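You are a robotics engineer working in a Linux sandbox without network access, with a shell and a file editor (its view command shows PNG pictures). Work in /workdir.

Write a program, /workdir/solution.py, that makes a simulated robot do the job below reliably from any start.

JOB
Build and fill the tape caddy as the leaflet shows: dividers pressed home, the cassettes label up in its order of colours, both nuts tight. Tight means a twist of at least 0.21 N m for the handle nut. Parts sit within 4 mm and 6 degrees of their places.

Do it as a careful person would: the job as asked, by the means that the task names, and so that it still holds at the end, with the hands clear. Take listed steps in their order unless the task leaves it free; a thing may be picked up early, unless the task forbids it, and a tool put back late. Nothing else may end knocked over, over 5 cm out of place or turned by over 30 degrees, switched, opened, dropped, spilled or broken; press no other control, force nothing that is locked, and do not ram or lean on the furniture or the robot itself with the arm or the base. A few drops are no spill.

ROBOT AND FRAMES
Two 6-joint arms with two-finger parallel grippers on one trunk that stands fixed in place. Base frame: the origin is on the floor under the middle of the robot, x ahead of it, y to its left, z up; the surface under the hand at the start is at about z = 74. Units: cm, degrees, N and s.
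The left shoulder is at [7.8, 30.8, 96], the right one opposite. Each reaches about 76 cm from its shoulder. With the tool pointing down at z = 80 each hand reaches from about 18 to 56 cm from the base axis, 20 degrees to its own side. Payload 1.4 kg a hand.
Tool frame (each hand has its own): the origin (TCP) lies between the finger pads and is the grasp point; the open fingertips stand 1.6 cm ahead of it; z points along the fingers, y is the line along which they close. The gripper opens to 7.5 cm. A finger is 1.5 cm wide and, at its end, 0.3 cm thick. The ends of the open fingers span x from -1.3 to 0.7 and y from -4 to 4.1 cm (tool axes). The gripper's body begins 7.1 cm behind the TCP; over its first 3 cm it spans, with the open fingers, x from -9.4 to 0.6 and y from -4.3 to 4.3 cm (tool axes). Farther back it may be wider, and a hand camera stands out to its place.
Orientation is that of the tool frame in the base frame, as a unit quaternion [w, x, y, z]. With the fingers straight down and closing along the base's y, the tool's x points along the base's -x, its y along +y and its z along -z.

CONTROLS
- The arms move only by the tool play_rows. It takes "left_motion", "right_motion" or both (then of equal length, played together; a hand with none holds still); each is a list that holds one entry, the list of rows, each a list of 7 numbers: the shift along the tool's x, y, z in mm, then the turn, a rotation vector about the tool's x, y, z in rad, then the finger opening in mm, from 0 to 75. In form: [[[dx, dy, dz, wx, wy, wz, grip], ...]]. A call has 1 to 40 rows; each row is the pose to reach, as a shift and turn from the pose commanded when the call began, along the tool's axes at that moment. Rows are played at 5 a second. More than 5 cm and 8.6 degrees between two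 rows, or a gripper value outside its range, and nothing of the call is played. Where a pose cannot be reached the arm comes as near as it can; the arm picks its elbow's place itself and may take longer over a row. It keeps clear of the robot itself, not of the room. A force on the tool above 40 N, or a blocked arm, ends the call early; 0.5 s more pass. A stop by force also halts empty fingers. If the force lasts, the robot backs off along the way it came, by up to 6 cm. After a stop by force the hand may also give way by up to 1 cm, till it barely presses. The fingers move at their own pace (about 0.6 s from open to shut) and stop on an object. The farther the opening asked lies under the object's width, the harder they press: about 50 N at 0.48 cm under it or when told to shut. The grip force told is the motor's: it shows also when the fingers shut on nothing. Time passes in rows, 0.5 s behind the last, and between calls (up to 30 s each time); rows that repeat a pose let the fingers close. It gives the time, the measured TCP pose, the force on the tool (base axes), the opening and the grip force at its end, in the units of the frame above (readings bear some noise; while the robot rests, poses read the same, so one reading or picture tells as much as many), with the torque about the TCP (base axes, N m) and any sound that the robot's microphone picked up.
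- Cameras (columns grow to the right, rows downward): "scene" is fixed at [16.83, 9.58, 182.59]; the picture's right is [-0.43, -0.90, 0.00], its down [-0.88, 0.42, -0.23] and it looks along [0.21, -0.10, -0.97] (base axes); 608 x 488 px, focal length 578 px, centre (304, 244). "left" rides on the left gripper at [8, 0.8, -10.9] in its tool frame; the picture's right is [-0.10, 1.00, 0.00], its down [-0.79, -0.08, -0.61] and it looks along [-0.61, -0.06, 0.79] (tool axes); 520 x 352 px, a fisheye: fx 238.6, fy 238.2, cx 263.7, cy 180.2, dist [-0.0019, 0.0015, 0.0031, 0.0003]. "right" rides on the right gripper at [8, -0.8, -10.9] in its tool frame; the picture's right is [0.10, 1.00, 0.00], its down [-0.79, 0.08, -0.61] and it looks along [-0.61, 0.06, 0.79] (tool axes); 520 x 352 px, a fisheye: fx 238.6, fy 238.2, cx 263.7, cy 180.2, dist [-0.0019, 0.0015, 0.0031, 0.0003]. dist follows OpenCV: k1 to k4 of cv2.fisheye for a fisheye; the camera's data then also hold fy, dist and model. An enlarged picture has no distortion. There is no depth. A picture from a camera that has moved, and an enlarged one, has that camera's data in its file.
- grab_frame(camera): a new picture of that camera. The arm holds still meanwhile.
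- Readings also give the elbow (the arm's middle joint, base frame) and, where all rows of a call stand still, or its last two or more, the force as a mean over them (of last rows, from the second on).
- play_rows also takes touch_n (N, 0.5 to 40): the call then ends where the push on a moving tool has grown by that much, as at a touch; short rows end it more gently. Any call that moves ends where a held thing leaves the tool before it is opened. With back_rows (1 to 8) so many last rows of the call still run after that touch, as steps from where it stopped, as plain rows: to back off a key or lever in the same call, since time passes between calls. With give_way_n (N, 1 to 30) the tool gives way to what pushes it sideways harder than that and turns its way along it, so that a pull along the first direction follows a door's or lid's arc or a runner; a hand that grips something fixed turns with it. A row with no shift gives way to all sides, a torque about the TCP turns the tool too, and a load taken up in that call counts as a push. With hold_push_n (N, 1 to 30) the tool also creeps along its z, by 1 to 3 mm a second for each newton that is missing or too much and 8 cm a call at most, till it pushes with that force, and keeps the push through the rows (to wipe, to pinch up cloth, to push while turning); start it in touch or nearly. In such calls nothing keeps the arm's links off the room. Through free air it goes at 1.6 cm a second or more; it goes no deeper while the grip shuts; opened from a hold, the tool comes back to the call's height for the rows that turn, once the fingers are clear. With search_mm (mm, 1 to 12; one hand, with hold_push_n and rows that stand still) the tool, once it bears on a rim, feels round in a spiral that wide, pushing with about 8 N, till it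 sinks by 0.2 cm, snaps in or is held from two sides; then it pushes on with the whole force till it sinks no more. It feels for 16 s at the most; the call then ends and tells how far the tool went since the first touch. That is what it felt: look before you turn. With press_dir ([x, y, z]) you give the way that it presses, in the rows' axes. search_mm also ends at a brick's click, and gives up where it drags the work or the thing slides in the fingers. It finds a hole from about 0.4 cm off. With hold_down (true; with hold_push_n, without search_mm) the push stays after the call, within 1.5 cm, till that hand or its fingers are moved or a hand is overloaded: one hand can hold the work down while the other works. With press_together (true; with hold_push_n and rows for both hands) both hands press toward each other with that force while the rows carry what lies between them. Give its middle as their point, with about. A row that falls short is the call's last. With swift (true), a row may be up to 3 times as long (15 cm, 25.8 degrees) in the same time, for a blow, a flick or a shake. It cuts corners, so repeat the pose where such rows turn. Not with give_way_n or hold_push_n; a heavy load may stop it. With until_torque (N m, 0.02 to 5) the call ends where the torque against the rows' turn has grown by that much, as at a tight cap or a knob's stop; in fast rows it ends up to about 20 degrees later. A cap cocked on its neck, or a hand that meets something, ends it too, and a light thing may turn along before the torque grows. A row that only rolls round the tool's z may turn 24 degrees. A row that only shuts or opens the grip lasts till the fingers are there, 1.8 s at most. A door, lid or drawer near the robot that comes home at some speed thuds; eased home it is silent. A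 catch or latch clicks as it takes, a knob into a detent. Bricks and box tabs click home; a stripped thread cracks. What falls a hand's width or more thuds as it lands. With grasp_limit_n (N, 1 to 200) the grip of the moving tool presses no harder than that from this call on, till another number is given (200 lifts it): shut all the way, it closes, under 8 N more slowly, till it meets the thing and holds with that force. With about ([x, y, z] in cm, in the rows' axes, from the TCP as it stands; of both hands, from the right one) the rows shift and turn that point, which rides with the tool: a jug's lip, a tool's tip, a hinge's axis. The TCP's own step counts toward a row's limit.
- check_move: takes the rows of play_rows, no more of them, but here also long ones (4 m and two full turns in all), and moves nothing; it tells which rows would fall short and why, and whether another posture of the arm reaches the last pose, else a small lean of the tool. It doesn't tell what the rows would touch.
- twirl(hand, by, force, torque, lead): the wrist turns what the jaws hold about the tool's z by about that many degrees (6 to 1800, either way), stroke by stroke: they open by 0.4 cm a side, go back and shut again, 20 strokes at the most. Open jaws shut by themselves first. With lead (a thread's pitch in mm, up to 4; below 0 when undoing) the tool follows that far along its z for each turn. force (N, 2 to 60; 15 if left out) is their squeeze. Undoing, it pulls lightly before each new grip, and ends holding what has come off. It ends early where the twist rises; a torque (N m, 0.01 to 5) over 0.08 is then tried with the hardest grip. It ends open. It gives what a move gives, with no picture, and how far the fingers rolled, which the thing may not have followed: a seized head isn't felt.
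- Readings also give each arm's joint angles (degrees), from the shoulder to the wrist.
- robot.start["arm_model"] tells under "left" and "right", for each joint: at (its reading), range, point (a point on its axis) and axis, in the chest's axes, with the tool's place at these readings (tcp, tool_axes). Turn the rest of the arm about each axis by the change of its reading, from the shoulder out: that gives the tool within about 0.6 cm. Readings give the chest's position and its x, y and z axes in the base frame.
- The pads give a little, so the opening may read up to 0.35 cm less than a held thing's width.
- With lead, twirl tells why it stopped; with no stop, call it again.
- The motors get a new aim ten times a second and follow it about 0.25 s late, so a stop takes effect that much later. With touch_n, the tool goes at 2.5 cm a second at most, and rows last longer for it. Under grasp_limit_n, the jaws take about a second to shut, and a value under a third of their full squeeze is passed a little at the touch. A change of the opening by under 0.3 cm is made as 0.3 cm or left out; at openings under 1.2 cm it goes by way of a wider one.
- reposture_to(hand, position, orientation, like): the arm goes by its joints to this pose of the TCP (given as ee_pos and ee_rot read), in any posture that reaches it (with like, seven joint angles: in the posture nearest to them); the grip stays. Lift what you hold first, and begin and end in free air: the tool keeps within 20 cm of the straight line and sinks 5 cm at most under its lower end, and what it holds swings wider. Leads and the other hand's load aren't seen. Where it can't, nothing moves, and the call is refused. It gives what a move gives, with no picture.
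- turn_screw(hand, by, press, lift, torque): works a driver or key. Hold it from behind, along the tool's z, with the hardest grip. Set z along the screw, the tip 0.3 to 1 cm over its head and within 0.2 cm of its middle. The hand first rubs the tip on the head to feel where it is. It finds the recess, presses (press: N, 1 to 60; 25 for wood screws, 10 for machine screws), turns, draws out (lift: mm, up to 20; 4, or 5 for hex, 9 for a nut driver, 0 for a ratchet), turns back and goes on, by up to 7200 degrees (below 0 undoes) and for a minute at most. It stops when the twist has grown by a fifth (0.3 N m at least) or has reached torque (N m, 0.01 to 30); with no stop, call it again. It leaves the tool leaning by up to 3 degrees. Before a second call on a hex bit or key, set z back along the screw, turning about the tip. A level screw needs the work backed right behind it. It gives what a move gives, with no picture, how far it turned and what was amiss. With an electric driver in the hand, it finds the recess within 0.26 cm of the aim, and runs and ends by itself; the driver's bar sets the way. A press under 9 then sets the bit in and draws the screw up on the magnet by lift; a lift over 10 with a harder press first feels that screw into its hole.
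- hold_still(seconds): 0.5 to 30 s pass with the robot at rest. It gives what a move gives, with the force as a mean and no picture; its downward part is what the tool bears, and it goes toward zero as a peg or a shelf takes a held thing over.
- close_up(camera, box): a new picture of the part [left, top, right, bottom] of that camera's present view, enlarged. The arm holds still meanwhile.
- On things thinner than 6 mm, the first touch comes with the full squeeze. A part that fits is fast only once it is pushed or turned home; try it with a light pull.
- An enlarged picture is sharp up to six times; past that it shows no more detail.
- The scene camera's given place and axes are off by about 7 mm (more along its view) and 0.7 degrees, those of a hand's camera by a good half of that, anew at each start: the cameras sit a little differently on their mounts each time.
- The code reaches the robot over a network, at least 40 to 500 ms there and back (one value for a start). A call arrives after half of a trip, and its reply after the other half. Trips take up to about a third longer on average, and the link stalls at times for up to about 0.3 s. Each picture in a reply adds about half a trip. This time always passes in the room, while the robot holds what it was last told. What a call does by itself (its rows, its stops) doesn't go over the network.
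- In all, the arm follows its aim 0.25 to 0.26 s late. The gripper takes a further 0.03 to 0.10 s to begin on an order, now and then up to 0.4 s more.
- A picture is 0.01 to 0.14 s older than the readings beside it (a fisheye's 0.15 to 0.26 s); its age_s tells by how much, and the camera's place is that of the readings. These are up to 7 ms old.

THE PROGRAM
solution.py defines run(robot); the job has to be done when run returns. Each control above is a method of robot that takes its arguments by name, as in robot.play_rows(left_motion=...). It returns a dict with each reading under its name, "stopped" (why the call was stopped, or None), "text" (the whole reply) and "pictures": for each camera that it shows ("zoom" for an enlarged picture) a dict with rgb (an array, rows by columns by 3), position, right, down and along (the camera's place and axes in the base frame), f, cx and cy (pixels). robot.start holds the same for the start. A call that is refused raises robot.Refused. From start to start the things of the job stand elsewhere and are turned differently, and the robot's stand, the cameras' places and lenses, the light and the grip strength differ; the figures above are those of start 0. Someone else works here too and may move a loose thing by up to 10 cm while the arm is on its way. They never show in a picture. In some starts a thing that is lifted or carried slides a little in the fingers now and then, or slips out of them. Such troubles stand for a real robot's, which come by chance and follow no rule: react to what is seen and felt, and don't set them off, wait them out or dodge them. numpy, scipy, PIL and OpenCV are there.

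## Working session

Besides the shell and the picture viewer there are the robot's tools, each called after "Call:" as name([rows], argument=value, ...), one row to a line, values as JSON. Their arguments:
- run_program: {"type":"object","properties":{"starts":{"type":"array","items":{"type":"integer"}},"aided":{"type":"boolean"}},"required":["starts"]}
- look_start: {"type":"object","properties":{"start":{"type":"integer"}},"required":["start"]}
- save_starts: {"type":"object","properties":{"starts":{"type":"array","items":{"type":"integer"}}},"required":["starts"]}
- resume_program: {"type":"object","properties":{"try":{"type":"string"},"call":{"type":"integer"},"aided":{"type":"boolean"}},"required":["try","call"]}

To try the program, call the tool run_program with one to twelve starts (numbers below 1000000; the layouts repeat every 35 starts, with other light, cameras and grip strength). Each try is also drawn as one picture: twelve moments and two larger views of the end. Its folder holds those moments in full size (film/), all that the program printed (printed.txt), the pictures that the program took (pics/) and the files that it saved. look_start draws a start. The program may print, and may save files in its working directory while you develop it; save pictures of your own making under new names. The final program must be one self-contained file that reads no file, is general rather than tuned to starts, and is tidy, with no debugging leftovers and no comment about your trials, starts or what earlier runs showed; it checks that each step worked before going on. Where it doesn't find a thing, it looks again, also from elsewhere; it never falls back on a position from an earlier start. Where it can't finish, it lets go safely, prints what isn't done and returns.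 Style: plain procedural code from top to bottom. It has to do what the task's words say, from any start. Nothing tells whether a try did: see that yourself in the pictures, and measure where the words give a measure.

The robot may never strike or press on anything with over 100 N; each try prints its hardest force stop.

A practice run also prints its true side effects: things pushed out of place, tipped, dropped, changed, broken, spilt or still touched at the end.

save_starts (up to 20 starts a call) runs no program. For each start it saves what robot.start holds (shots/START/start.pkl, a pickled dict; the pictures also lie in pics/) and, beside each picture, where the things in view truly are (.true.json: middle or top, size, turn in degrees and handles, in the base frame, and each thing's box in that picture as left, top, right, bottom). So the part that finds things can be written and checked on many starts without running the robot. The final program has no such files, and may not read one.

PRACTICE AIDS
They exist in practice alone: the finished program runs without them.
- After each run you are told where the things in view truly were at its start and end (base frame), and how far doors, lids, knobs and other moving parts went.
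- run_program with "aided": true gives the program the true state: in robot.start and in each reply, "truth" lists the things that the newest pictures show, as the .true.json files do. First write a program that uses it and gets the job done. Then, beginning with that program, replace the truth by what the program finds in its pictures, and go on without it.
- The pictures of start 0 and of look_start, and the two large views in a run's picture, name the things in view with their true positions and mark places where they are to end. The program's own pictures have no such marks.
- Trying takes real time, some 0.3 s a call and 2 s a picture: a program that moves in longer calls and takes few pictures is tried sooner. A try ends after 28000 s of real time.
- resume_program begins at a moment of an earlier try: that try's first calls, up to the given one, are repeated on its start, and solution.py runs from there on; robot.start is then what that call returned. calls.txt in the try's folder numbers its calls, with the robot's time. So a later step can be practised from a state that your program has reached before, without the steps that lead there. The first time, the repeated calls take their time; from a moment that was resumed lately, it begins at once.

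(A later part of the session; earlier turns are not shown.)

```bash
cd /workdir; wc -l src/*; cat src/kin.py src/state.py
```

```text
   224 src/act.py
    54 src/cam.py
    58 src/coll.py
    40 src/devcal.py
    12 src/devcal_fn.py
    21 src/devjob.py
    39 src/devmove.py
    46 src/devrun.py
    17 src/devtruth.py
    67 src/exp0.py
    41 src/exp1.py
    32 src/exp10.py
    18 src/exp11.py
     9 src/exp12.py
    23 src/exp13.py
    31 src/exp2.py
    25 src/exp3.py
    18 src/exp4.py
     5 src/exp5.py
     8 src/exp6.py
    15 src/exp7.py
    17 src/exp8.py
    35 src/exp9.py
   255 src/find.py
   199 src/fit.py
    29 src/goal.py
    69 src/job.py
   164 src/kin.py
   288 src/look.py
   294 src/move.py
   147 src/parts.py
   197 src/plan.py
    91 src/screw.py
   110 src/shapes.py
   154 src/state.py
   197 src/survey.py
   126 src/track.py
  3175 total
"""Builds and fills the tape caddy.

One Kalman filter holds the arms' calibration and the pose of every part. Pictures are matched against
solid models of the parts, a planner finds grasps and regrasps, and each step is checked and retried.
Units: cm, radians unless named otherwise, N.
"""
from functools import lru_cache

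import cv2
import numpy as np
from scipy.optimize import linear_sum_assignment
from scipy.spatial import ConvexHull
from scipy.spatial.transform import Rotation

HANDS = ("left", "right")
TABLE = 74.0
DEG = np.pi / 180
UP = np.array([0.0, 0.0, 1.0])
ARM = {}
RANDOM = np.random.default_rng(0)


# ---------------------------------------------------------------- poses and arm kinematics

def rot(v):
    return cv2.Rodrigues(np.asarray(v, float).reshape(3, 1))[0]


def rotvec(R):
    return Rotation.from_matrix(R).as_rotvec()


def unit(v):
    return v / (np.linalg.norm(v, axis=-1, keepdims=True) + 1e-12)


def pose(R, p):
    R, p = np.asarray(R, float), np.asarray(p, float)
    T = np.zeros(np.broadcast_shapes(R.shape[:-2], p.shape[:-1]) + (4, 4))
    T[..., :3, :3], T[..., :3, 3], T[..., 3, 3] = R, p, 1
    return T


def shift(p):
    return pose(np.eye(3), p)


def up(height):
    return shift(np.multiply.outer(height, UP))


def spin(angle):
    c, s = np.cos(angle), np.sin(angle)
    return pose(np.stack([c, -s, 0 * c, s, c, 0 * c, 0 * c, 0 * c, 1 + 0 * c], -1).reshape(np.shape(c) + (3, 3)), 0 * UP)


def about(point, angle):
    """A turn about the plumb line through a point."""
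    return shift(point) @ spin(angle) @ shift(-np.asarray(point))


FLIP = np.diag([1.0, -1.0, -1.0, 1.0])


def inv(T):
    R = np.swapaxes(T[..., :3, :3], -1, -2)
    return pose(R, -(R @ T[..., :3, 3:])[..., 0])


def apply(T, P):
    return np.asarray(P, float) @ T[:3, :3].T + T[:3, 3]


def moved(T, d):
    """T shifted by d[:3] and turned by d[3:], both in its own axes."""
    return T @ pose(rot(d[3:]), d[:3])


def offset(T0, T):
    d = inv(T0) @ T
    return np.r_[d[:3, 3], rotvec(d[:3, :3])]


def adjoint(T):
    A = np.zeros((6, 6))
    A[:3, :3] = A[3:, 3:] = T[:3, :3]
    A[:3, 3:] = np.cross(np.eye(3), T[:3, 3]) @ T[:3, :3]
    return A


def read_pose(reply, hand):
    w, x, y, z = reply[hand + "_ee_rot"]
    return pose(Rotation.from_quat([x, y, z, w]).as_matrix(), reply[hand + "_ee_pos"])


def load_arms(start):
    """Link lengths and joint ranges, from the robot's own arm model."""
    chest = np.array(start["chest position"], float)
    for hand in HANDS:
        m = start["arm_model"][hand]
        used = [0, 1, 3, 4, 5, 6]
        q = np.radians(np.array(m["at"])[used])
        P = np.array(m["point"], float)[used] + chest
        A = unit(np.array(m["axis"], float)[used])
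        u, _, vt = np.linalg.svd(np.array(m["tool_axes"], float).T)
        tool = pose(u @ vt, np.array(m["tcp"]) + chest)
        wrist = P[4] + A[4] * np.dot(P[5] - P[4], A[4])
        fore = P[3] - P[2]
        screws = np.zeros((6, 4, 4))
        screws[:, :3, :3], screws[:, :3, 3] = np.cross(np.eye(3), A[:, None]), np.cross(P, A)
        ARM[hand] = dict(
            q=q, P=P, A=A, screws=screws, tool=tool, side=A[0][2], foot=P[0],
            range=np.radians(np.array(m["range"])[used]), out=np.linalg.norm((P[1] - P[0])[:2]), height=P[1][2],
            upper=np.linalg.norm(P[2] - P[1]), fore=np.linalg.norm(fore),
            bend=q[1] + q[2] - np.arctan2(np.linalg.norm(fore[:2]), fore[2]),
            drop=np.linalg.norm(wrist - P[3]), wrist=apply(inv(tool), wrist))


def forward(hand, q):
    """Tool pose, joint points and joint axes at joint angles q of any leading shape."""
    a = ARM[hand]
    T, points, axes = np.eye(4), [], []
    for j, K in enumerate(a["screws"]):
        turn = (q[..., j] - a["q"][j])[..., None, None]
        T = T @ (np.eye(4) + np.sin(turn) * K + (1 - np.cos(turn)) * (K @ K))
        points.append(T[..., :3, :3] @ a["P"][j] + T[..., :3, 3])
        axes.append(T[..., :3, :3] @ a["A"][j])
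    return T @ a["tool"], np.stack(points, -2), np.stack(axes, -2)


def inverse(hand, T, zero=0.0):
    """Joint readings for tool poses of any leading shape, and the degrees left to the nearest limit."""
    a = ARM[hand]
    R = T[..., :3, :3]
    W = T[..., :3, 3] + R @ a["wrist"] - a["foot"] * [1, 1, 0]
    az = np.arctan2(W[..., 1], W[..., 0])
    c, s = np.cos(az), np.sin(az)
    z, x = R[..., 2], R[..., 0]
    zr, zn = z[..., 0] * c + z[..., 1] * s, -z[..., 0] * s + z[..., 1] * c
    pitch = np.arctan2(zr, z[..., 2]) % (2 * np.pi)
    r = np.hypot(W[..., 0], W[..., 1]) - a["drop"] * np.sin(pitch) - a["out"]
    h = W[..., 2] - a["drop"] * np.cos(pitch) - a["height"]
    d = np.hypot(r, h)
    elbow = np.arccos(np.clip((d * d - a["upper"] ** 2 - a["fore"] ** 2) / (2 * a["upper"] * a["fore"]), -1, 1))
    q2 = np.arctan2(r, h) - np.arctan2(a["fore"] * np.sin(elbow), a["upper"] + a["fore"] * np.cos(elbow))
    q3 = elbow + a["bend"]
    ahead = np.stack([-np.cos(pitch) * c, -np.cos(pitch) * s, np.sin(pitch)], -1)
    roll = np.arctan2(-np.sum(x * np.cross(ahead, z), -1), -np.sum(x * ahead, -1))
    q = np.stack([az * a["side"], q2, q3, pitch - q2 - q3,
                  np.pi / 2 - a["side"] * np.arcsin(np.clip(zn, -1, 1)), -a["side"] * roll], -1) - zero
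    room = np.degrees(np.minimum(q - a["range"][:, 0], a["range"][:, 1] - q).min(-1))
    return q, np.minimum(room, (a["upper"] + a["fore"] - d) * 6)


def gravity_torques(hand, q):
    """The joints' load from the arm's own weight, in N m."""
    T, P, A = forward(hand, q)
    masses = [((P[1] + P[2]) / 2, 1.0, 2), ((P[2] + P[3]) / 2, 0.9, 3), (0.3 * P[3] + 0.7 * P[4], 0.45, 4),
              (apply(T, [-4.4, 0, -15]), 0.4, 5), (apply(T, [-4.0, 0, -9]), 0.7, 6)]
    torque = np.zeros(6)
    for centre, mass, joints in masses:
        arm = centre - P[:joints]
        torque[:joints] += 0.0981 * mass * (A[:joints, 1] * arm[:, 0] - A[:joints, 0] * arm[:, 1])
    return torque


# ---------------------------------------------------------------- the filter: calibration and poses

VALUE, BLOCK, PARENT, THING, LAST_SEEN = {}, {}, {}, {}, {}
FILTER = {"cov": np.zeros((0, 0))}


def variances(cm, degrees):
    return np.diag(np.r_[np.broadcast_to(cm, 3), np.broadcast_to(degrees, 3) * DEG] ** 2)


def set_block(name, value, cov, parent=None):
    """Start or restart six states of the filter: a pose in its parent's frame, or one number for each joint."""
    if name not in BLOCK:
        BLOCK[name] = slice(len(FILTER["cov"]), len(FILTER["cov"]) + 6)
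        FILTER["cov"] = np.pad(FILTER["cov"], (0, 6))
    own, P = BLOCK[name], FILTER["cov"]
    P[own, :] = P[:, own] = 0
    P[own, own] = cov
    VALUE[name], PARENT[name] = value, parent


def loosen(name, cov):
    FILTER["cov"][BLOCK[name], BLOCK[name]] += cov


def level_cov(T, cm, degrees, lean=0.03):
    """The uncertainty, in its own axes, of a thing that rests on a level surface."""
    A = adjoint(pose(T[:3, :3].T, 0 * UP))
    return A @ variances([cm, cm, 0.1 * lean], [lean, lean, degrees]) @ A.T


PLAY = np.array([0.08, 0.06, 0.06, 0.15, 0.12, 0.2]) * DEG


def start_filter(start):
    load_arms(start)
    set_block("scene camera", camera_pose(start["pictures"]["scene"]), variances([0.6, 0.6, 1.0], 0.6))
    for hand in HANDS:
        a, tool = ARM[hand], read_pose(start, hand)
        a.update(mount=inv(tool) @ camera_pose(start["pictures"][hand]), lens=start["pictures"][hand], command=tool,
                 joints=inverse(hand, tool)[0], gap=start[hand + "_finger_gap"], grip=75.0, held=None,
                 adrift=False, claims=[], force=np.zeros(3), unrest=[2.0])
        set_block(hand + " foot", shift(a["foot"]), variances(0.7, [0.6, 0.9, 0.2]))
        set_block(hand + " zero", np.zeros(6), variances(np.array([0.8, 0.8, 0.8]) * DEG, 2.2))
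        set_block(hand + " sag", np.array([0, 0.04, 0.02, 0.55, 0.7, 0.5]) * DEG,
                  variances(np.array([0.01, 0.05, 0.08]) * DEG, [0.3, 0.3, 0.5]))
        set_block(hand + " play", np.zeros(6), np.diag(PLAY ** 2))
        set_block(hand + " camera", a["mount"], variances(0.3, 0.35), hand)


def note_joints(hand, q):
    """Take in new joint readings. What was known of a joint's play fades as the joint moves."""
    keep = np.exp(-np.abs(q - ARM[hand]["joints"]) / (3 * DEG))
    own, P = BLOCK[hand + " play"], FILTER["cov"]
    P[own, :] *= keep[:, None]
    P[:, own] *= keep
    P[own, own] += np.diag(PLAY ** 2 * (1 - keep ** 2))
    VALUE[hand + " play"] = VALUE[hand + " play"] * keep
    ARM[hand]["joints"] = q


def foot_error(hand):
    return VALUE[hand + " foot"] @ shift(-ARM[hand]["foot"])


def joint_error(hand, q):
    return VALUE[hand + " zero"] + VALUE[hand + " sag"] * gravity_torques(hand, q) + VALUE[hand + " play"]


def frame(name):
    """The true pose of a hand, a camera or a thing, and how it moves with the filter's states."""
    if name is None:
        return np.eye(4), np.zeros((6, len(FILTER["cov"])))
    if name not in HANDS:
        T, J = frame(PARENT[name])
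        T = T @ VALUE[name]
        J[:, BLOCK[name]] += adjoint(T)
        return T, J
    q, J = ARM[name]["joints"], frame(None)[1]
    T, points, axes = forward(name, q + joint_error(name, q))
    screws = adjoint(foot_error(name)) @ np.vstack([np.cross(points, axes).T, axes.T])
    J[:, BLOCK[name + " zero"]] = J[:, BLOCK[name + " play"]] = screws
    J[:, BLOCK[name + " sag"]] = screws * gravity_torques(name, q)
    J[:, BLOCK[name + " foot"]] = adjoint(VALUE[name + " foot"])
    return foot_error(name) @ T, J


def where(name):
    if name in HANDS:
        return frame(name)[0]
    return VALUE[name] if PARENT[name] is None else where(PARENT[name]) @ VALUE[name]


def relative(a, b):
    """The pose of b as seen from a, its rates with the filter's states and its covariance in b's axes."""
    (Ta, Ja), (Tb, Jb) = frame(a), frame(b)
    H = adjoint(inv(Tb)) @ (Jb - Ja)
    return inv(Ta) @ Tb, H, H @ FILTER["cov"] @ H.T


def update_filter(H, before, change, after):
    """A measurement has changed a relative pose by change, and its covariance from before to after."""
    gain = np.linalg.solve(before, H @ FILTER["cov"]).T
    P = FILTER["cov"] - gain @ (before - after) @ gain.T
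    FILTER["cov"] = (P + P.T) / 2
    step = gain @ change
    for name, own in BLOCK.items():
        VALUE[name] = moved(VALUE[name], step[own]) if VALUE[name].ndim == 2 else VALUE[name] + step[own]


def solve(hand, T):
    """Rough joint readings that bring the true tool to the poses T, and the room left to the limits."""
    return inverse(hand, inv(foot_error(hand)) @ T, VALUE[hand + " zero"])


def solve_exactly(hand, T):
    q = inverse(hand, inv(foot_error(hand)) @ T)[0]
    return q - joint_error(hand, q - joint_error(hand, q))


def turn_block(name, F):
    """Give a thing other axes, turned by F, without changing what is known of it."""
    A, own, P = adjoint(inv(F)), BLOCK[name], FILTER["cov"]
    VALUE[name] = VALUE[name] @ F
    P[own, :] = A @ P[own, :]
    P[:, own] = P[:, own] @ A.T


def tie(name, to, noise):
    """Make a new thing's error follow that of the frame it was found from, but for the noise."""
    _, H, cov = relative(to, name)
    P, gain = FILTER["cov"], np.zeros(H.T.shape)
    gain[BLOCK[name]] = np.linalg.solve(cov + noise, H @ P).T[BLOCK[name]]
    A = np.eye(len(P)) - gain @ H
    FILTER["cov"] = A @ P @ A.T + gain @ noise @ gain.T


def attach(name, parent):
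    """From now on a thing rides with this hand or thing (None: it stays where it is)."""
    T, H, cov = relative(parent, name)
    own, P = BLOCK[name], FILTER["cov"]
    cross = H @ P
    P[own, :], P[:, own] = cross, cross.T
    P[own, own] = cov
    VALUE[name], PARENT[name] = T, parent


def observe(a, b, T, noise):
    """Tell the filter that b lies at T as seen from a, with this covariance in b's axes."""
    T0, H, cov = relative(a, b)
    gain = cov @ np.linalg.inv(cov + noise)
    update_filter(H, cov, gain @ offset(T0, T), cov - gain @ cov)
```

```bash
cd /workdir; cat src/parts.py src/move.py
```

```text
# ---------------------------------------------------------------- the parts and the robot as solids

PLATE, MIDDLE, PITCH, ROD, ROD_TOP, DOWEL, DOWEL_TOP, RECESS = 2.0, -2.4, 3.35, 12.025, 15.4, 1.9, 3.1, 13.7
COLOURS = ("green", "red", "blue", "yellow", "purple", "orange", "black")
SIZE = dict(divider=(1.4, 6.0, 3.8), upright=(2.0, 5.6, 10.5), cassette=(1.7, 10.9, 6.9), handle=(27.0, 2.6, 1.6),
            nut=(2.9, 2.9, 1.5), bottle=(3.0, 3.0, 7.4), rack=(23.7, 12.4, 2.4), leaflet=(0.2, 41.7, 29.8))
FIXTURES, ROUND = ("base", "rack", "leaflet"), ("nut", "bottle")
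RACK_SLOTS = [np.array([3.3 * (k - 3), 0, 2.85]) for k in range(7)]
PANEL = np.array([-0.11, -10.0, -10.3])


def base_shape():
    shape = [box([0, 0, PLATE / 2], [33.2, 13.2, PLATE], "brown", 0.02), hole([RECESS, 0, PLATE], 1.62)]
    shape += [box([MIDDLE, s * 6.1, PLATE + 0.45], [22.0, 1.0, 0.9], "brown", 0.2) for s in (-1, 1)]
    rods = [MIDDLE - ROD, MIDDLE + ROD]
    shape += [cone([x, 0, PLATE], 0.38, ROD_TOP - PLATE - 0.1, "steel", edges="sides") for x in rods]
    shape += [cone([x, 0, ROD_TOP - 0.1], (0.38, 0.3), 0.1, "steel", edges="top") for x in rods]
    for x in rods + [MIDDLE + PITCH * (k - 2.5) for k in range(6)]:
        for y in (-DOWEL, DOWEL):
            shape += [cone([x, y, PLATE], 0.3, 0.9, "pale", edges="sides"),
                      cone([x, y, PLATE + 0.9], (0.3, 0.18), 0.2, "pale", edges="top")]
    return shape


def part_shape(kind, colour=None):
    """A part's solids about its middle; the base has its origin on the table."""
    if kind == "base":
        return base_shape()
    if kind == "divider":
        return [box([0, 0, 0], SIZE[kind], "pale", 0.08)]
    if kind == "upright":
        return [box([0, 0, 0], SIZE[kind], "brown", 0.05), hole([0, 0, 5.25], 0.47), hole([0, 0, -5.25], 0.47)]
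    if kind == "handle":
        return [box([0, 0, 0], SIZE[kind], "pale", 0.08)] + [
            hole([x, 0, z], 0.49) for x in (-ROD, ROD) for z in (-0.8, 0.8)]
    if kind == "cassette":
        return [box([0, 0, 0], SIZE[kind], colour, 0.1), box([0, 0, 3.45], [1.14, 6.25, 0.02], "white"),
                box([0, 0, 0.3], [1.72, 9.0, 4.4], "sticker", edges=False)]
    if kind == "nut":
        return [cone([0, 0, -0.25], 1.48, 1.0, "brass"), cone([0, 0, -0.75], 0.9, 0.5, "brass", edges="sides foot"),
                hole([0, 0, 0.75], 0.43), hole([0, 0, -0.75], 0.43)]
    if kind == "bottle":
        return [cone([0, 0, -3.7], 1.51, 5.25, "white", edges="sides foot"),
                cone([0, 0, 1.55], (1.51, 0.9), 0.75, "white", edges=""), cone([0, 0, 2.33], 0.88, 1.37, "cap")]
    if kind == "leaflet":
        return [box([0, 0, 0], SIZE[kind], "paper"), box(PANEL, [0.02, 17.2, 6.85], "panel")]
    return [box([0, 0, 0], SIZE[kind], "tray", 0.05)] + [
        dict(s, T=shift(slot) @ s["T"]) for slot in RACK_SLOTS for s in part_shape("cassette", "mixed")]


def part_blocks(kind):
    """The boxes (pose, half sizes) that stand for a part when paths are checked."""
    if kind == "leaflet":
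        return [(shift([1.5, 0, 0]), np.array([2.2, 21.8, 15.8]))]
    if kind != "base":
        return [(np.eye(4), np.array(SIZE[kind]) / 2)]
    boxes = [([0, 0, 1.0], [16.6, 6.6, 1.0])]
    for s in (-1, 1):
        boxes += [([MIDDLE, s * 6.1, 2.45], [11.0, 0.5, 0.45]), ([MIDDLE, s * DOWEL, 2.55], [ROD + 0.3, 0.3, 0.55]),
                  ([MIDDLE + s * ROD, 0, ROD_TOP / 2], [0.45, 0.45, ROD_TOP / 2])]
    return [(shift(centre), np.array(half)) for centre, half in boxes]


@lru_cache(None)
def part_balls(kind):
    """Points on a part's edges and faces, as balls with no radius."""
    half = np.array(SIZE[kind]) / 2
    grid = np.stack(np.meshgrid(*[np.linspace(-h, h, int(h / 0.55) + 2) for h in half]), -1).reshape(-1, 3)
    grid = grid[np.sum(np.isclose(np.abs(grid), half), 1) >= 2]
    if kind in ("nut", "bottle"):
        grid[:, :2] = unit(grid[:, :2]) * half[0]
    return np.column_stack([grid, np.zeros(len(grid))])


def kind_of(name):
    return "cassette" if name in COLOURS else name.split()[0]


def add_thing(name, T, cov, parent=None):
    THING[name] = dict(kind=kind_of(name), shape=part_shape(kind_of(name), name), blocks=part_blocks(kind_of(name)))
    set_block(name, T, cov, parent)


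FINGER = [(1.6, -0.6, 0.3), (0.9, -1.2, 0.45), (0.2, -1.85, 0.55), (-0.5, -2.4, 0.65), (-1.2, -3.0, 0.78),
          (-2.4, -4.1, 1.3), (-3.6, -5.5, 1.85), (-4.4, -7.2, 2.2), (-4.9, -9.4, 2.5), (-6.7, -9.4, 2.5)]


@lru_cache(64)
def hand_shape(gap, grow=0.15):
    solids = []
    for s in (-1, 1):
        for part in (FINGER[:5], FINGER[4:7], FINGER[6:]):
            solids.append(hull([(x, s * (gap / 2 + t), z) for z, back, thick in part
                                for x in (back, 0.65) for t in (0, thick)], grow))
    solids.append(hull([(x, y, z) for x in (-9.5, 1.0) for y in (-6.3, 6.3) for z in (-6.0, -8.6)], grow))
    solids.append(hull([(x, y, z) for x in (-7.5, -1.3) for y in (-3.2, 3.2) for z in (-8.6, -20)], grow))
    return solids


@lru_cache(64)
def hand_balls(hand, gap):
    """The gripper as balls (x, y, z, radius) in the tool frame, with more margin far from the fingertips."""
    balls = []
    for z, back, thick in FINGER:
        for x in np.linspace(back, 0.6, int((0.6 - back) / 1.2) + 2):
            balls += [(x, s * (gap / 2 + t), z, np.clip(-0.05 * (z + 1), 0, 0.25)) for s in (-1, 1) for t in (0, thick)]
    balls += [(x, y, -7.7, 1.35) for x in np.linspace(-8.5, -0.3, 6) for y in np.linspace(-3.4, 3.4, 5)]
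    balls += [(-4.4, 0, z, 3.4) for z in (-10.3, -12.3, -14.3)] + [(-8.2, 0, -9.6, 2.0)]
    side = 0.85 if hand == "left" else -0.85
    balls += [(x, side, -12.1, 1.0) for x in np.linspace(-1, 7, 7)] + [(8.6, side, -11.8, 1.75)]
    return np.array(balls)


def arm_balls(hand, q):
    """The wrist, forearm and upper arm as balls, for joint readings of any leading shape."""
    a = ARM[hand]
    q = q + VALUE[hand + " zero"]
    az, pitch = q[..., 0] * a["side"], q[..., 1] + q[..., 2] + q[..., 3]

    def ray(angle):
        return np.stack([np.sin(angle) * np.cos(az), np.sin(angle) * np.sin(az), np.cos(angle)], -1)

    shoulder = [a["foot"][0], a["foot"][1], a["height"]] + a["out"] * ray(az * 0 + np.pi / 2)
    elbow = shoulder + a["upper"] * ray(q[..., 1])
    fourth = elbow + a["fore"] * ray(q[..., 1] + q[..., 2] - a["bend"])
    wrist = fourth + a["drop"] * ray(pitch)
    points = [wrist, wrist + 5.0 * ray(pitch - np.pi / 2), fourth]
    points += [fourth + (elbow - fourth) * k for k in (0.25, 0.5, 0.75, 1.0)]
    points += [elbow + (shoulder - elbow) * k for k in (0.33, 0.66, 1.0)]
    radii = np.array([3.8, 3.8, 4.6, 3.8, 3.8, 4.2, 5.5, 4.0, 4.0, 5.0])
    points = apply(foot_error(hand), np.stack(points, -2))
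    return np.concatenate([points, np.broadcast_to(radii[:, None], points.shape[:-1] + (1,))], -1)


@lru_cache(16)
def lump(radius):
    return hull(radius * unit(np.array(np.meshgrid(*[[-1, 0, 1]] * 3)).reshape(3, -1).T), 0.0)


def arm_solids(hand, with_camera=True):
    T = where(hand)
    solids = spread_out(hand_shape(round(ARM[hand]["gap"], 1)), T)
    if with_camera:
        solids += [(T @ shift([x, 0, -12]), lump(r)) for x, r in ((1.5, 1.6), (4.5, 1.6), (8.5, 2.6))]
    return solids + [(shift(b[:3]), lump(round(b[3] + 1.2, 1))) for b in arm_balls(hand, ARM[hand]["joints"])]


# ---------------------------------------------------------------- moving without touching

ROOM = {"snaps": 0, "unsure": 0.0, "planned": [], "shifted": set()}
LINK = {}


def other(hand):
    return HANDS[hand == "left"]


def obstacles(without=()):
    """Boxes to keep off: the robot's stand, the walls at the table's ends and all things not in a hand.
    While a thing's place is unknown, all the space in which it could stand counts too."""
    ends = min(ROOM["outline"][:, 1].min(), -55), max(ROOM["outline"][:, 1].max(), 58)
    boxes = [(shift([4, 0, 85]), np.array([13.0, 50.0, 8.0]))] + [(shift([6, y, 96]), np.full(3, 9.0)) for y in (-30, 30)]
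    boxes += [(shift([40, y + 21 * np.sign(y), 100]), np.array([70.0, 20.0, 70.0])) for y in ends]
    if ROOM["unsure"]:
        boxes.append((shift([60, 0, TABLE]), np.array([40.0, 80.0, ROOM["unsure"]])))
    if "leaflet" not in THING:
        boxes.append((shift([80, 0, TABLE]), np.array([20.0, 50.0, 28.0])))
    for name, thing in THING.items():
        if name not in without and PARENT[name] not in HANDS:
            T = where(name)
            boxes += [(T @ Tb, half) for Tb, half in thing["blocks"]]
    return boxes + ROOM["planned"]


def place_balls(T, balls):
    points = balls[:, :3] @ np.swapaxes(T[..., :3, :3], -1, -2) + T[..., None, :3, 3]
    return np.concatenate([points, np.broadcast_to(balls[:, 3:], points.shape[:-1] + (1,))], -1)


def box_gap(points, T, half):
    d = np.abs((points - T[:3, 3]) @ T[:3, :3]) - half
    return np.linalg.norm(np.maximum(d, 0), axis=-1) + np.minimum(d.max(-1), 0)


def clearance(balls, boxes, limit=3.0):
    """The least distance, up to limit, from balls (..., n, 4) to the table and the boxes."""
    flat = balls.reshape(-1, 4)
    x, y, low, wide = flat[:, 0], flat[:, 1], flat[:, 2] - flat[:, 3] - limit, flat[:, 3] + limit
    gap = np.minimum(low + limit - TABLE, limit)
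    if len(flat):
        left, right = (flat[:, :2] - wide[:, None]).min(0), (flat[:, :2] + wide[:, None]).max(0)
        for T, half in boxes:
            reach, c = np.abs(T[:3, :3]) @ half, T[:3, 3]
            if (c[:2] + reach[:2] > left).all() and (c[:2] - reach[:2] < right).all():
                near = np.flatnonzero((low < c[2] + reach[2]) & (np.abs(y - c[1]) < reach[1] + wide))
                near = near[np.abs(x[near] - c[0]) < reach[0] + wide[near]]
                gap[near] = np.minimum(gap[near], box_gap(flat[near, :3], T, half) - flat[near, 3])
    return gap.reshape(balls.shape[:-1]).min(-1)


def tool_at(hand, q):
    return foot_error(hand) @ forward(hand, q + VALUE[hand + " zero"])[0]


def carried_balls(hand):
    balls = hand_balls(hand, round(max(ARM[hand]["gap"], ARM[hand]["grip"] / 10), 1))
    held = ARM[hand]["held"]
    return balls if held is None else np.vstack([balls, place_balls(VALUE[held], part_balls(THING[held]["kind"]))])


def bulk(hand, q):
    """A whole arm as a few big balls, to keep the two arms apart."""
    side = 0.85 if hand == "left" else -0.85
    tool = [(0, 0, 0, 3.0), (-2, 3, -4, 4.0), (-2, -3, -4, 4.0), (-7, 3, -7, 4.0), (-7, -3, -7, 4.0),
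            (-4.4, 0, -12, 4.5), (3, side, -12, 2.5), (8.6, side, -11.8, 2.5)]
    held = ARM[hand]["held"]
    if held is not None:
        tool += [(*p[:3], 1.0) for p in place_balls(VALUE[held], part_balls(THING[held]["kind"]))[::5]]
    return np.concatenate([place_balls(tool_at(hand, q), np.array(tool)), arm_balls(hand, q)], -2)


def arms_gap(mine, theirs):
    d = np.linalg.norm(mine[..., :, None, :3] - theirs[:, :3], axis=-1) - mine[..., :, None, 3] - theirs[:, 3]
    return d.min((-1, -2))


def posture_gap(hand, q, boxes, limit=3.0):
    """The clearance of an arm, with what it carries, from the room and from the other arm."""
    gap = clearance(np.concatenate([place_balls(tool_at(hand, q), carried_balls(hand)), arm_balls(hand, q)[..., :-3, :]],
                                   -2), boxes, limit)
    theirs = bulk(other(hand), np.array([ARM[other(hand)]["joints"], *ARM[other(hand)]["claims"]])).reshape(-1, 4)
    return np.minimum(gap, arms_gap(bulk(hand, q), theirs) - 2.5)


def travel(a, b):
    """About how far the gripper moves between two postures, in cm."""
    return np.linalg.norm((b - a) * [50, 50, 38, 25, 22, 12], axis=-1)


def between(a, b, step):
    n = int(travel(a, b) / step) + 1
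    return a + np.outer(np.arange(1, n + 1) / n, b - a)


def higher(hand, q, height):
    """A posture higher up, its tool leaning further if the wrist's range asks for it."""
    T = tool_at(hand, q)
    out = unit((T[:3, 3] - ARM[hand]["foot"]) * [1, 1, 0])
    for lean in np.arange(0, 50, 8) * DEG:
        found, room = solve(hand, pose(rot(lean * np.cross(out, UP)) @ T[:3, :3], T[:3, 3] + height * UP))
        if room > 1:
            return found
    return q + np.array([0, -height / 50, 0, 0, 0, 0])


def roomier(hand, q, boxes):
    """A posture near q from which the way up is freer."""
    steps = np.vstack([0 * UP, RANDOM.normal([0, 0, 0.5], 1.3, (40, 3))])
    near, room = solve(hand, shift(steps) @ tool_at(hand, q))
    gaps = posture_gap(hand, q + np.multiply.outer([0.15, 0.3, 0.5, 0.75, 1], near - q), boxes)
    usable = (room > 0.5) & (gaps.min(0) > gaps[0, 0] - 0.03)
    overhead = posture_gap(hand, solve(hand, up(np.array([[2.0], [5.0], [9.0]])) @ tool_at(hand, near))[0], boxes)
    return near[np.argmax(np.where(usable, np.minimum(gaps[-1], overhead.min(0)) - 0.05 * np.linalg.norm(steps, axis=1), -99))]


def find_route(hand, goal):
    """Corner postures of a clear way to the goal posture, or None. The margin may shrink near both ends."""
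    start, boxes = ARM[hand]["joints"], obstacles()
    ends = posture_gap(hand, np.array([start, goal]), boxes)
    low, high = ARM[hand]["range"].T + np.array([[0.05], [-0.05]])

    def clear(corners, margin):
        for step in (6.0, 1.0 if margin > 1 else 0.5):
            q = np.vstack([between(a, b, step) for a, b in zip(corners, corners[1:])])
            need = np.minimum(margin, np.minimum(ends[0] - 0.15 + 0.12 * travel(start, q),
                                                 ends[1] - 0.15 + 0.12 * travel(goal, q)))
            if (posture_gap(hand, q, boxes) < need).any():
                return False
        return True

    for margin, sidestep in ((2.5, False), (1.2, False), (1.2, True), (0.6, False), (0.6, True), (0.25, True)):
        first, last = [roomier(hand, q, boxes) if sidestep else q for q in (start, goal)]
        lifts = [[higher(hand, q, height) for height in (0, 4, 9, 15, 22)] for q in (first, last)]
        middles = sorted(([a, b] for a in lifts[0] for b in lifts[1]),
                         key=lambda ab: travel(first, ab[0]) + travel(*ab) + travel(ab[1], last))
        for _ in range(100):
            a, b = (lift[RANDOM.integers(5)] for lift in lifts)
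            via = (a + b) / 2 + RANDOM.normal([0, -0.2, 0, 0, 0, 0], [0.25, 0.2, 0.3, 0.4, 0.4, 0.4])
            middles.append([a, np.clip(via, low, high), b])
        for middle in middles:
            if clear([start, first, *middle, last, goal], margin):
                return [start, first, *middle, last, goal]
    return None


def take_in(reply):
    for hand in HANDS:
        note_joints(hand, inverse(hand, read_pose(reply, hand))[0])
        ARM[hand]["gap"] = reply[hand + "_finger_gap"]
        ARM[hand]["force"] = np.array(reply.get(hand + "_mean force", reply[hand + "_force"]))
        held = ARM[hand]["held"]
        if held and ARM[hand]["gap"] < THING[held]["width"] - 0.5:
            THING[held].setdefault("fell from", where(held))
    ROOM["snaps"] += "snap" in str(reply.get("heard"))
    return reply


def holding(name):
    return name in THING and PARENT[name] in HANDS and "fell from" not in THING[name]


def cut_short(reply):
    return bool(reply["stopped"]) or any("reach" in key for key in reply)


def allowed(hand, T):
    """Poses as they are, or else turned and shifted till the joints stay within their ranges."""
    low, high = ARM[hand]["range"].T + np.array([[0.5], [-0.5]]) * DEG
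    low[2] = ARM[hand]["bend"] + 5 * DEG
    T = np.array(T)
    for keep_place in (True, True, False):
        q = inverse(hand, T)[0]
        beyond, within = ((q < low) | (q > high)).any(-1), forward(hand, np.clip(q, low, high))[0]
        T = np.where(beyond[..., None, None], pose(within[..., :3, :3], T[..., :3, 3]) if keep_place else within, T)
    return T


def anchor(hand, T):
    """Set the robot's own command to a known pose: rows count from it, and a call cut short leaves it unknown."""
    x, y, z, w = Rotation.from_matrix(T[:3, :3]).as_quat().tolist()
    ARM[hand].update(command=T, adrift=False)
    try:
        take_in(LINK["robot"].reposture_to(hand=hand, position=T[:3, 3].tolist(), orientation=[w, x, y, z],
                                           like=np.insert(np.degrees(inverse(hand, T)[0]), 2, 0).tolist()))
    except LINK["robot"].Refused:
        log("ADRIFT", hand)
        ARM[hand]["adrift"] = True


def play(hand, poses, **options):
    """Play commanded poses as rows, in as many calls as it takes. Gives the last reply."""
    a, poses = ARM[hand], list(allowed(hand, poses))
    while True:
        rows = []
        for T in poses[:40]:
            d = offset(a["command"], T)
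            if np.linalg.norm(d[3:]) > 2.6:
                break
            rows.append([float(x) for x in (*(10 * d[:3]), *d[3:], a["grip"])])
        reply = take_in(LINK["robot"].play_rows(**{hand + "_motion": [rows]}, **options))
        a["command"], poses = poses[len(rows) - 1], poses[len(rows):]
        if cut_short(reply):
            anchor(hand, allowed(hand, read_pose(reply, hand)))
            anchor(other(hand), ARM[other(hand)]["command"])
        if cut_short(reply) or not poses:
            return reply


def rows_through(hand, postures, step):
    """Commanded poses along a fine chain of postures: at most step cm apart, and closer at both ends."""
    T = np.concatenate([ARM[hand]["command"][None], forward(hand, postures)[0]])
    d = inv(T[:-1]) @ T[1:]
    turn = np.arccos(np.clip((np.trace(d[:, :3, :3], axis1=1, axis2=2) - 1) / 2, -1, 1))
    length = np.r_[0, np.cumsum(np.maximum(np.linalg.norm(d[:, :3, 3], axis=1) / step, turn / (6.5 * DEG)))]
    marks, at = [], 0.0
    while at < length[-1]:
        at += min(1.0, 0.3 + 0.6 * at, 0.25 + 0.4 * (length[-1] - at))
        marks.append(min(np.searchsorted(length, at), len(T) - 1))
    return list(T[marks]) + [T[-1]]


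def go(hand, goal, short=0):
    """Move to a posture round whatever is in the way, or to so many cm short of it. Tells whether it got there."""
    a, corners = ARM[hand], find_route(hand, goal)
    if corners is None or a["held"] and not holding(a["held"]):
        log("NO ROUTE", hand)
        return False
    corners = [q for q, before in zip(corners[1:], corners) if travel(q, before) > 0.3][:-1] + [goal]
    chain = np.vstack([between(p, q, 0.25) for p, q in zip([inverse(hand, a["command"])[0]] + corners, corners)])
    chain = chain[:max(len(chain) - 4 * short, 0)]
    if len(chain) and cut_short(play(hand, rows_through(hand, chain, 3.0 if a["held"] else 4.2))):
        return False
    if a["adrift"] or np.linalg.norm((forward(hand, a["joints"])[0] - a["command"])[:3, 3]) > 0.9:
        log("ANCHOR", hand, (forward(hand, a["joints"])[0] - a["command"])[:3, 3], a["force"])
        anchor(hand, a["command"])
    a["unrest"] = a["unrest"][-30:] + [abs(a["force"][2])]
    return True


def line(A, B, step, turn=4 * DEG):
    d = offset(A, B)
    n = int(max(np.linalg.norm(d[:3]) / step, np.linalg.norm(d[3:]) / turn)) + 1
    return [moved(A, d * k / n) for k in range(1, n + 1)]


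def reading_for(hand, T):
    return forward(hand, solve_exactly(hand, T))[0]


def set_grip(hand, cm, **options):
    ARM[hand]["grip"] = float(np.clip(10 * cm, 0, 75))
    return play(hand, [ARM[hand]["command"]] * 3, **options)


PARK = np.radians([-35, -16, 114, 74, 90, 0])


def park(hand):
    return travel(ARM[hand]["joints"], PARK) < 2 or go(hand, PARK)


def reach(hand, goal, also=(), short=0):
    """Go to a posture. The other arm first makes way if it is near that one or those that are to follow."""
    theirs = bulk(other(hand), ARM[other(hand)]["joints"])
    if arms_gap(bulk(hand, np.array([goal, *also])), theirs).min() < 5:
        park(other(hand))
    return go(hand, goal, short) or park(other(hand)) and go(hand, goal, short)


def nudge(hand, T, step=0.6, gain=1.0):
    """Move the true tool straight to T, keeping the lead that the command has over the arm."""
    goal = moved(ARM[hand]["command"], gain * offset(where(hand), T))
    return play(hand, line(ARM[hand]["command"], goal, step) + [goal])


def lag(hand):
    """How far the tool stands above its command; it grows with what the tool presses on."""
    return forward(hand, ARM[hand]["joints"])[0][2, 3] - ARM[hand]["command"][2, 3]


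def rise(hand, height):
    """Lift the tool straight up, as far as the arm allows."""
    T = where(hand)
    heights = np.linspace(0, height, 12)
    room = solve(hand, shift(np.outer(heights, UP)) @ T)[1]
    top = heights[max(np.argmax(np.r_[room[1:], -1] < 0.5), 1)]
    start = ARM[hand]["command"]
    low, high = (reading_for(hand, shift(h * UP) @ T) for h in (min(top, 1.0), top))
    return play(hand, line(start, low, 0.5) + line(low, high, 1.2) + [high])
```

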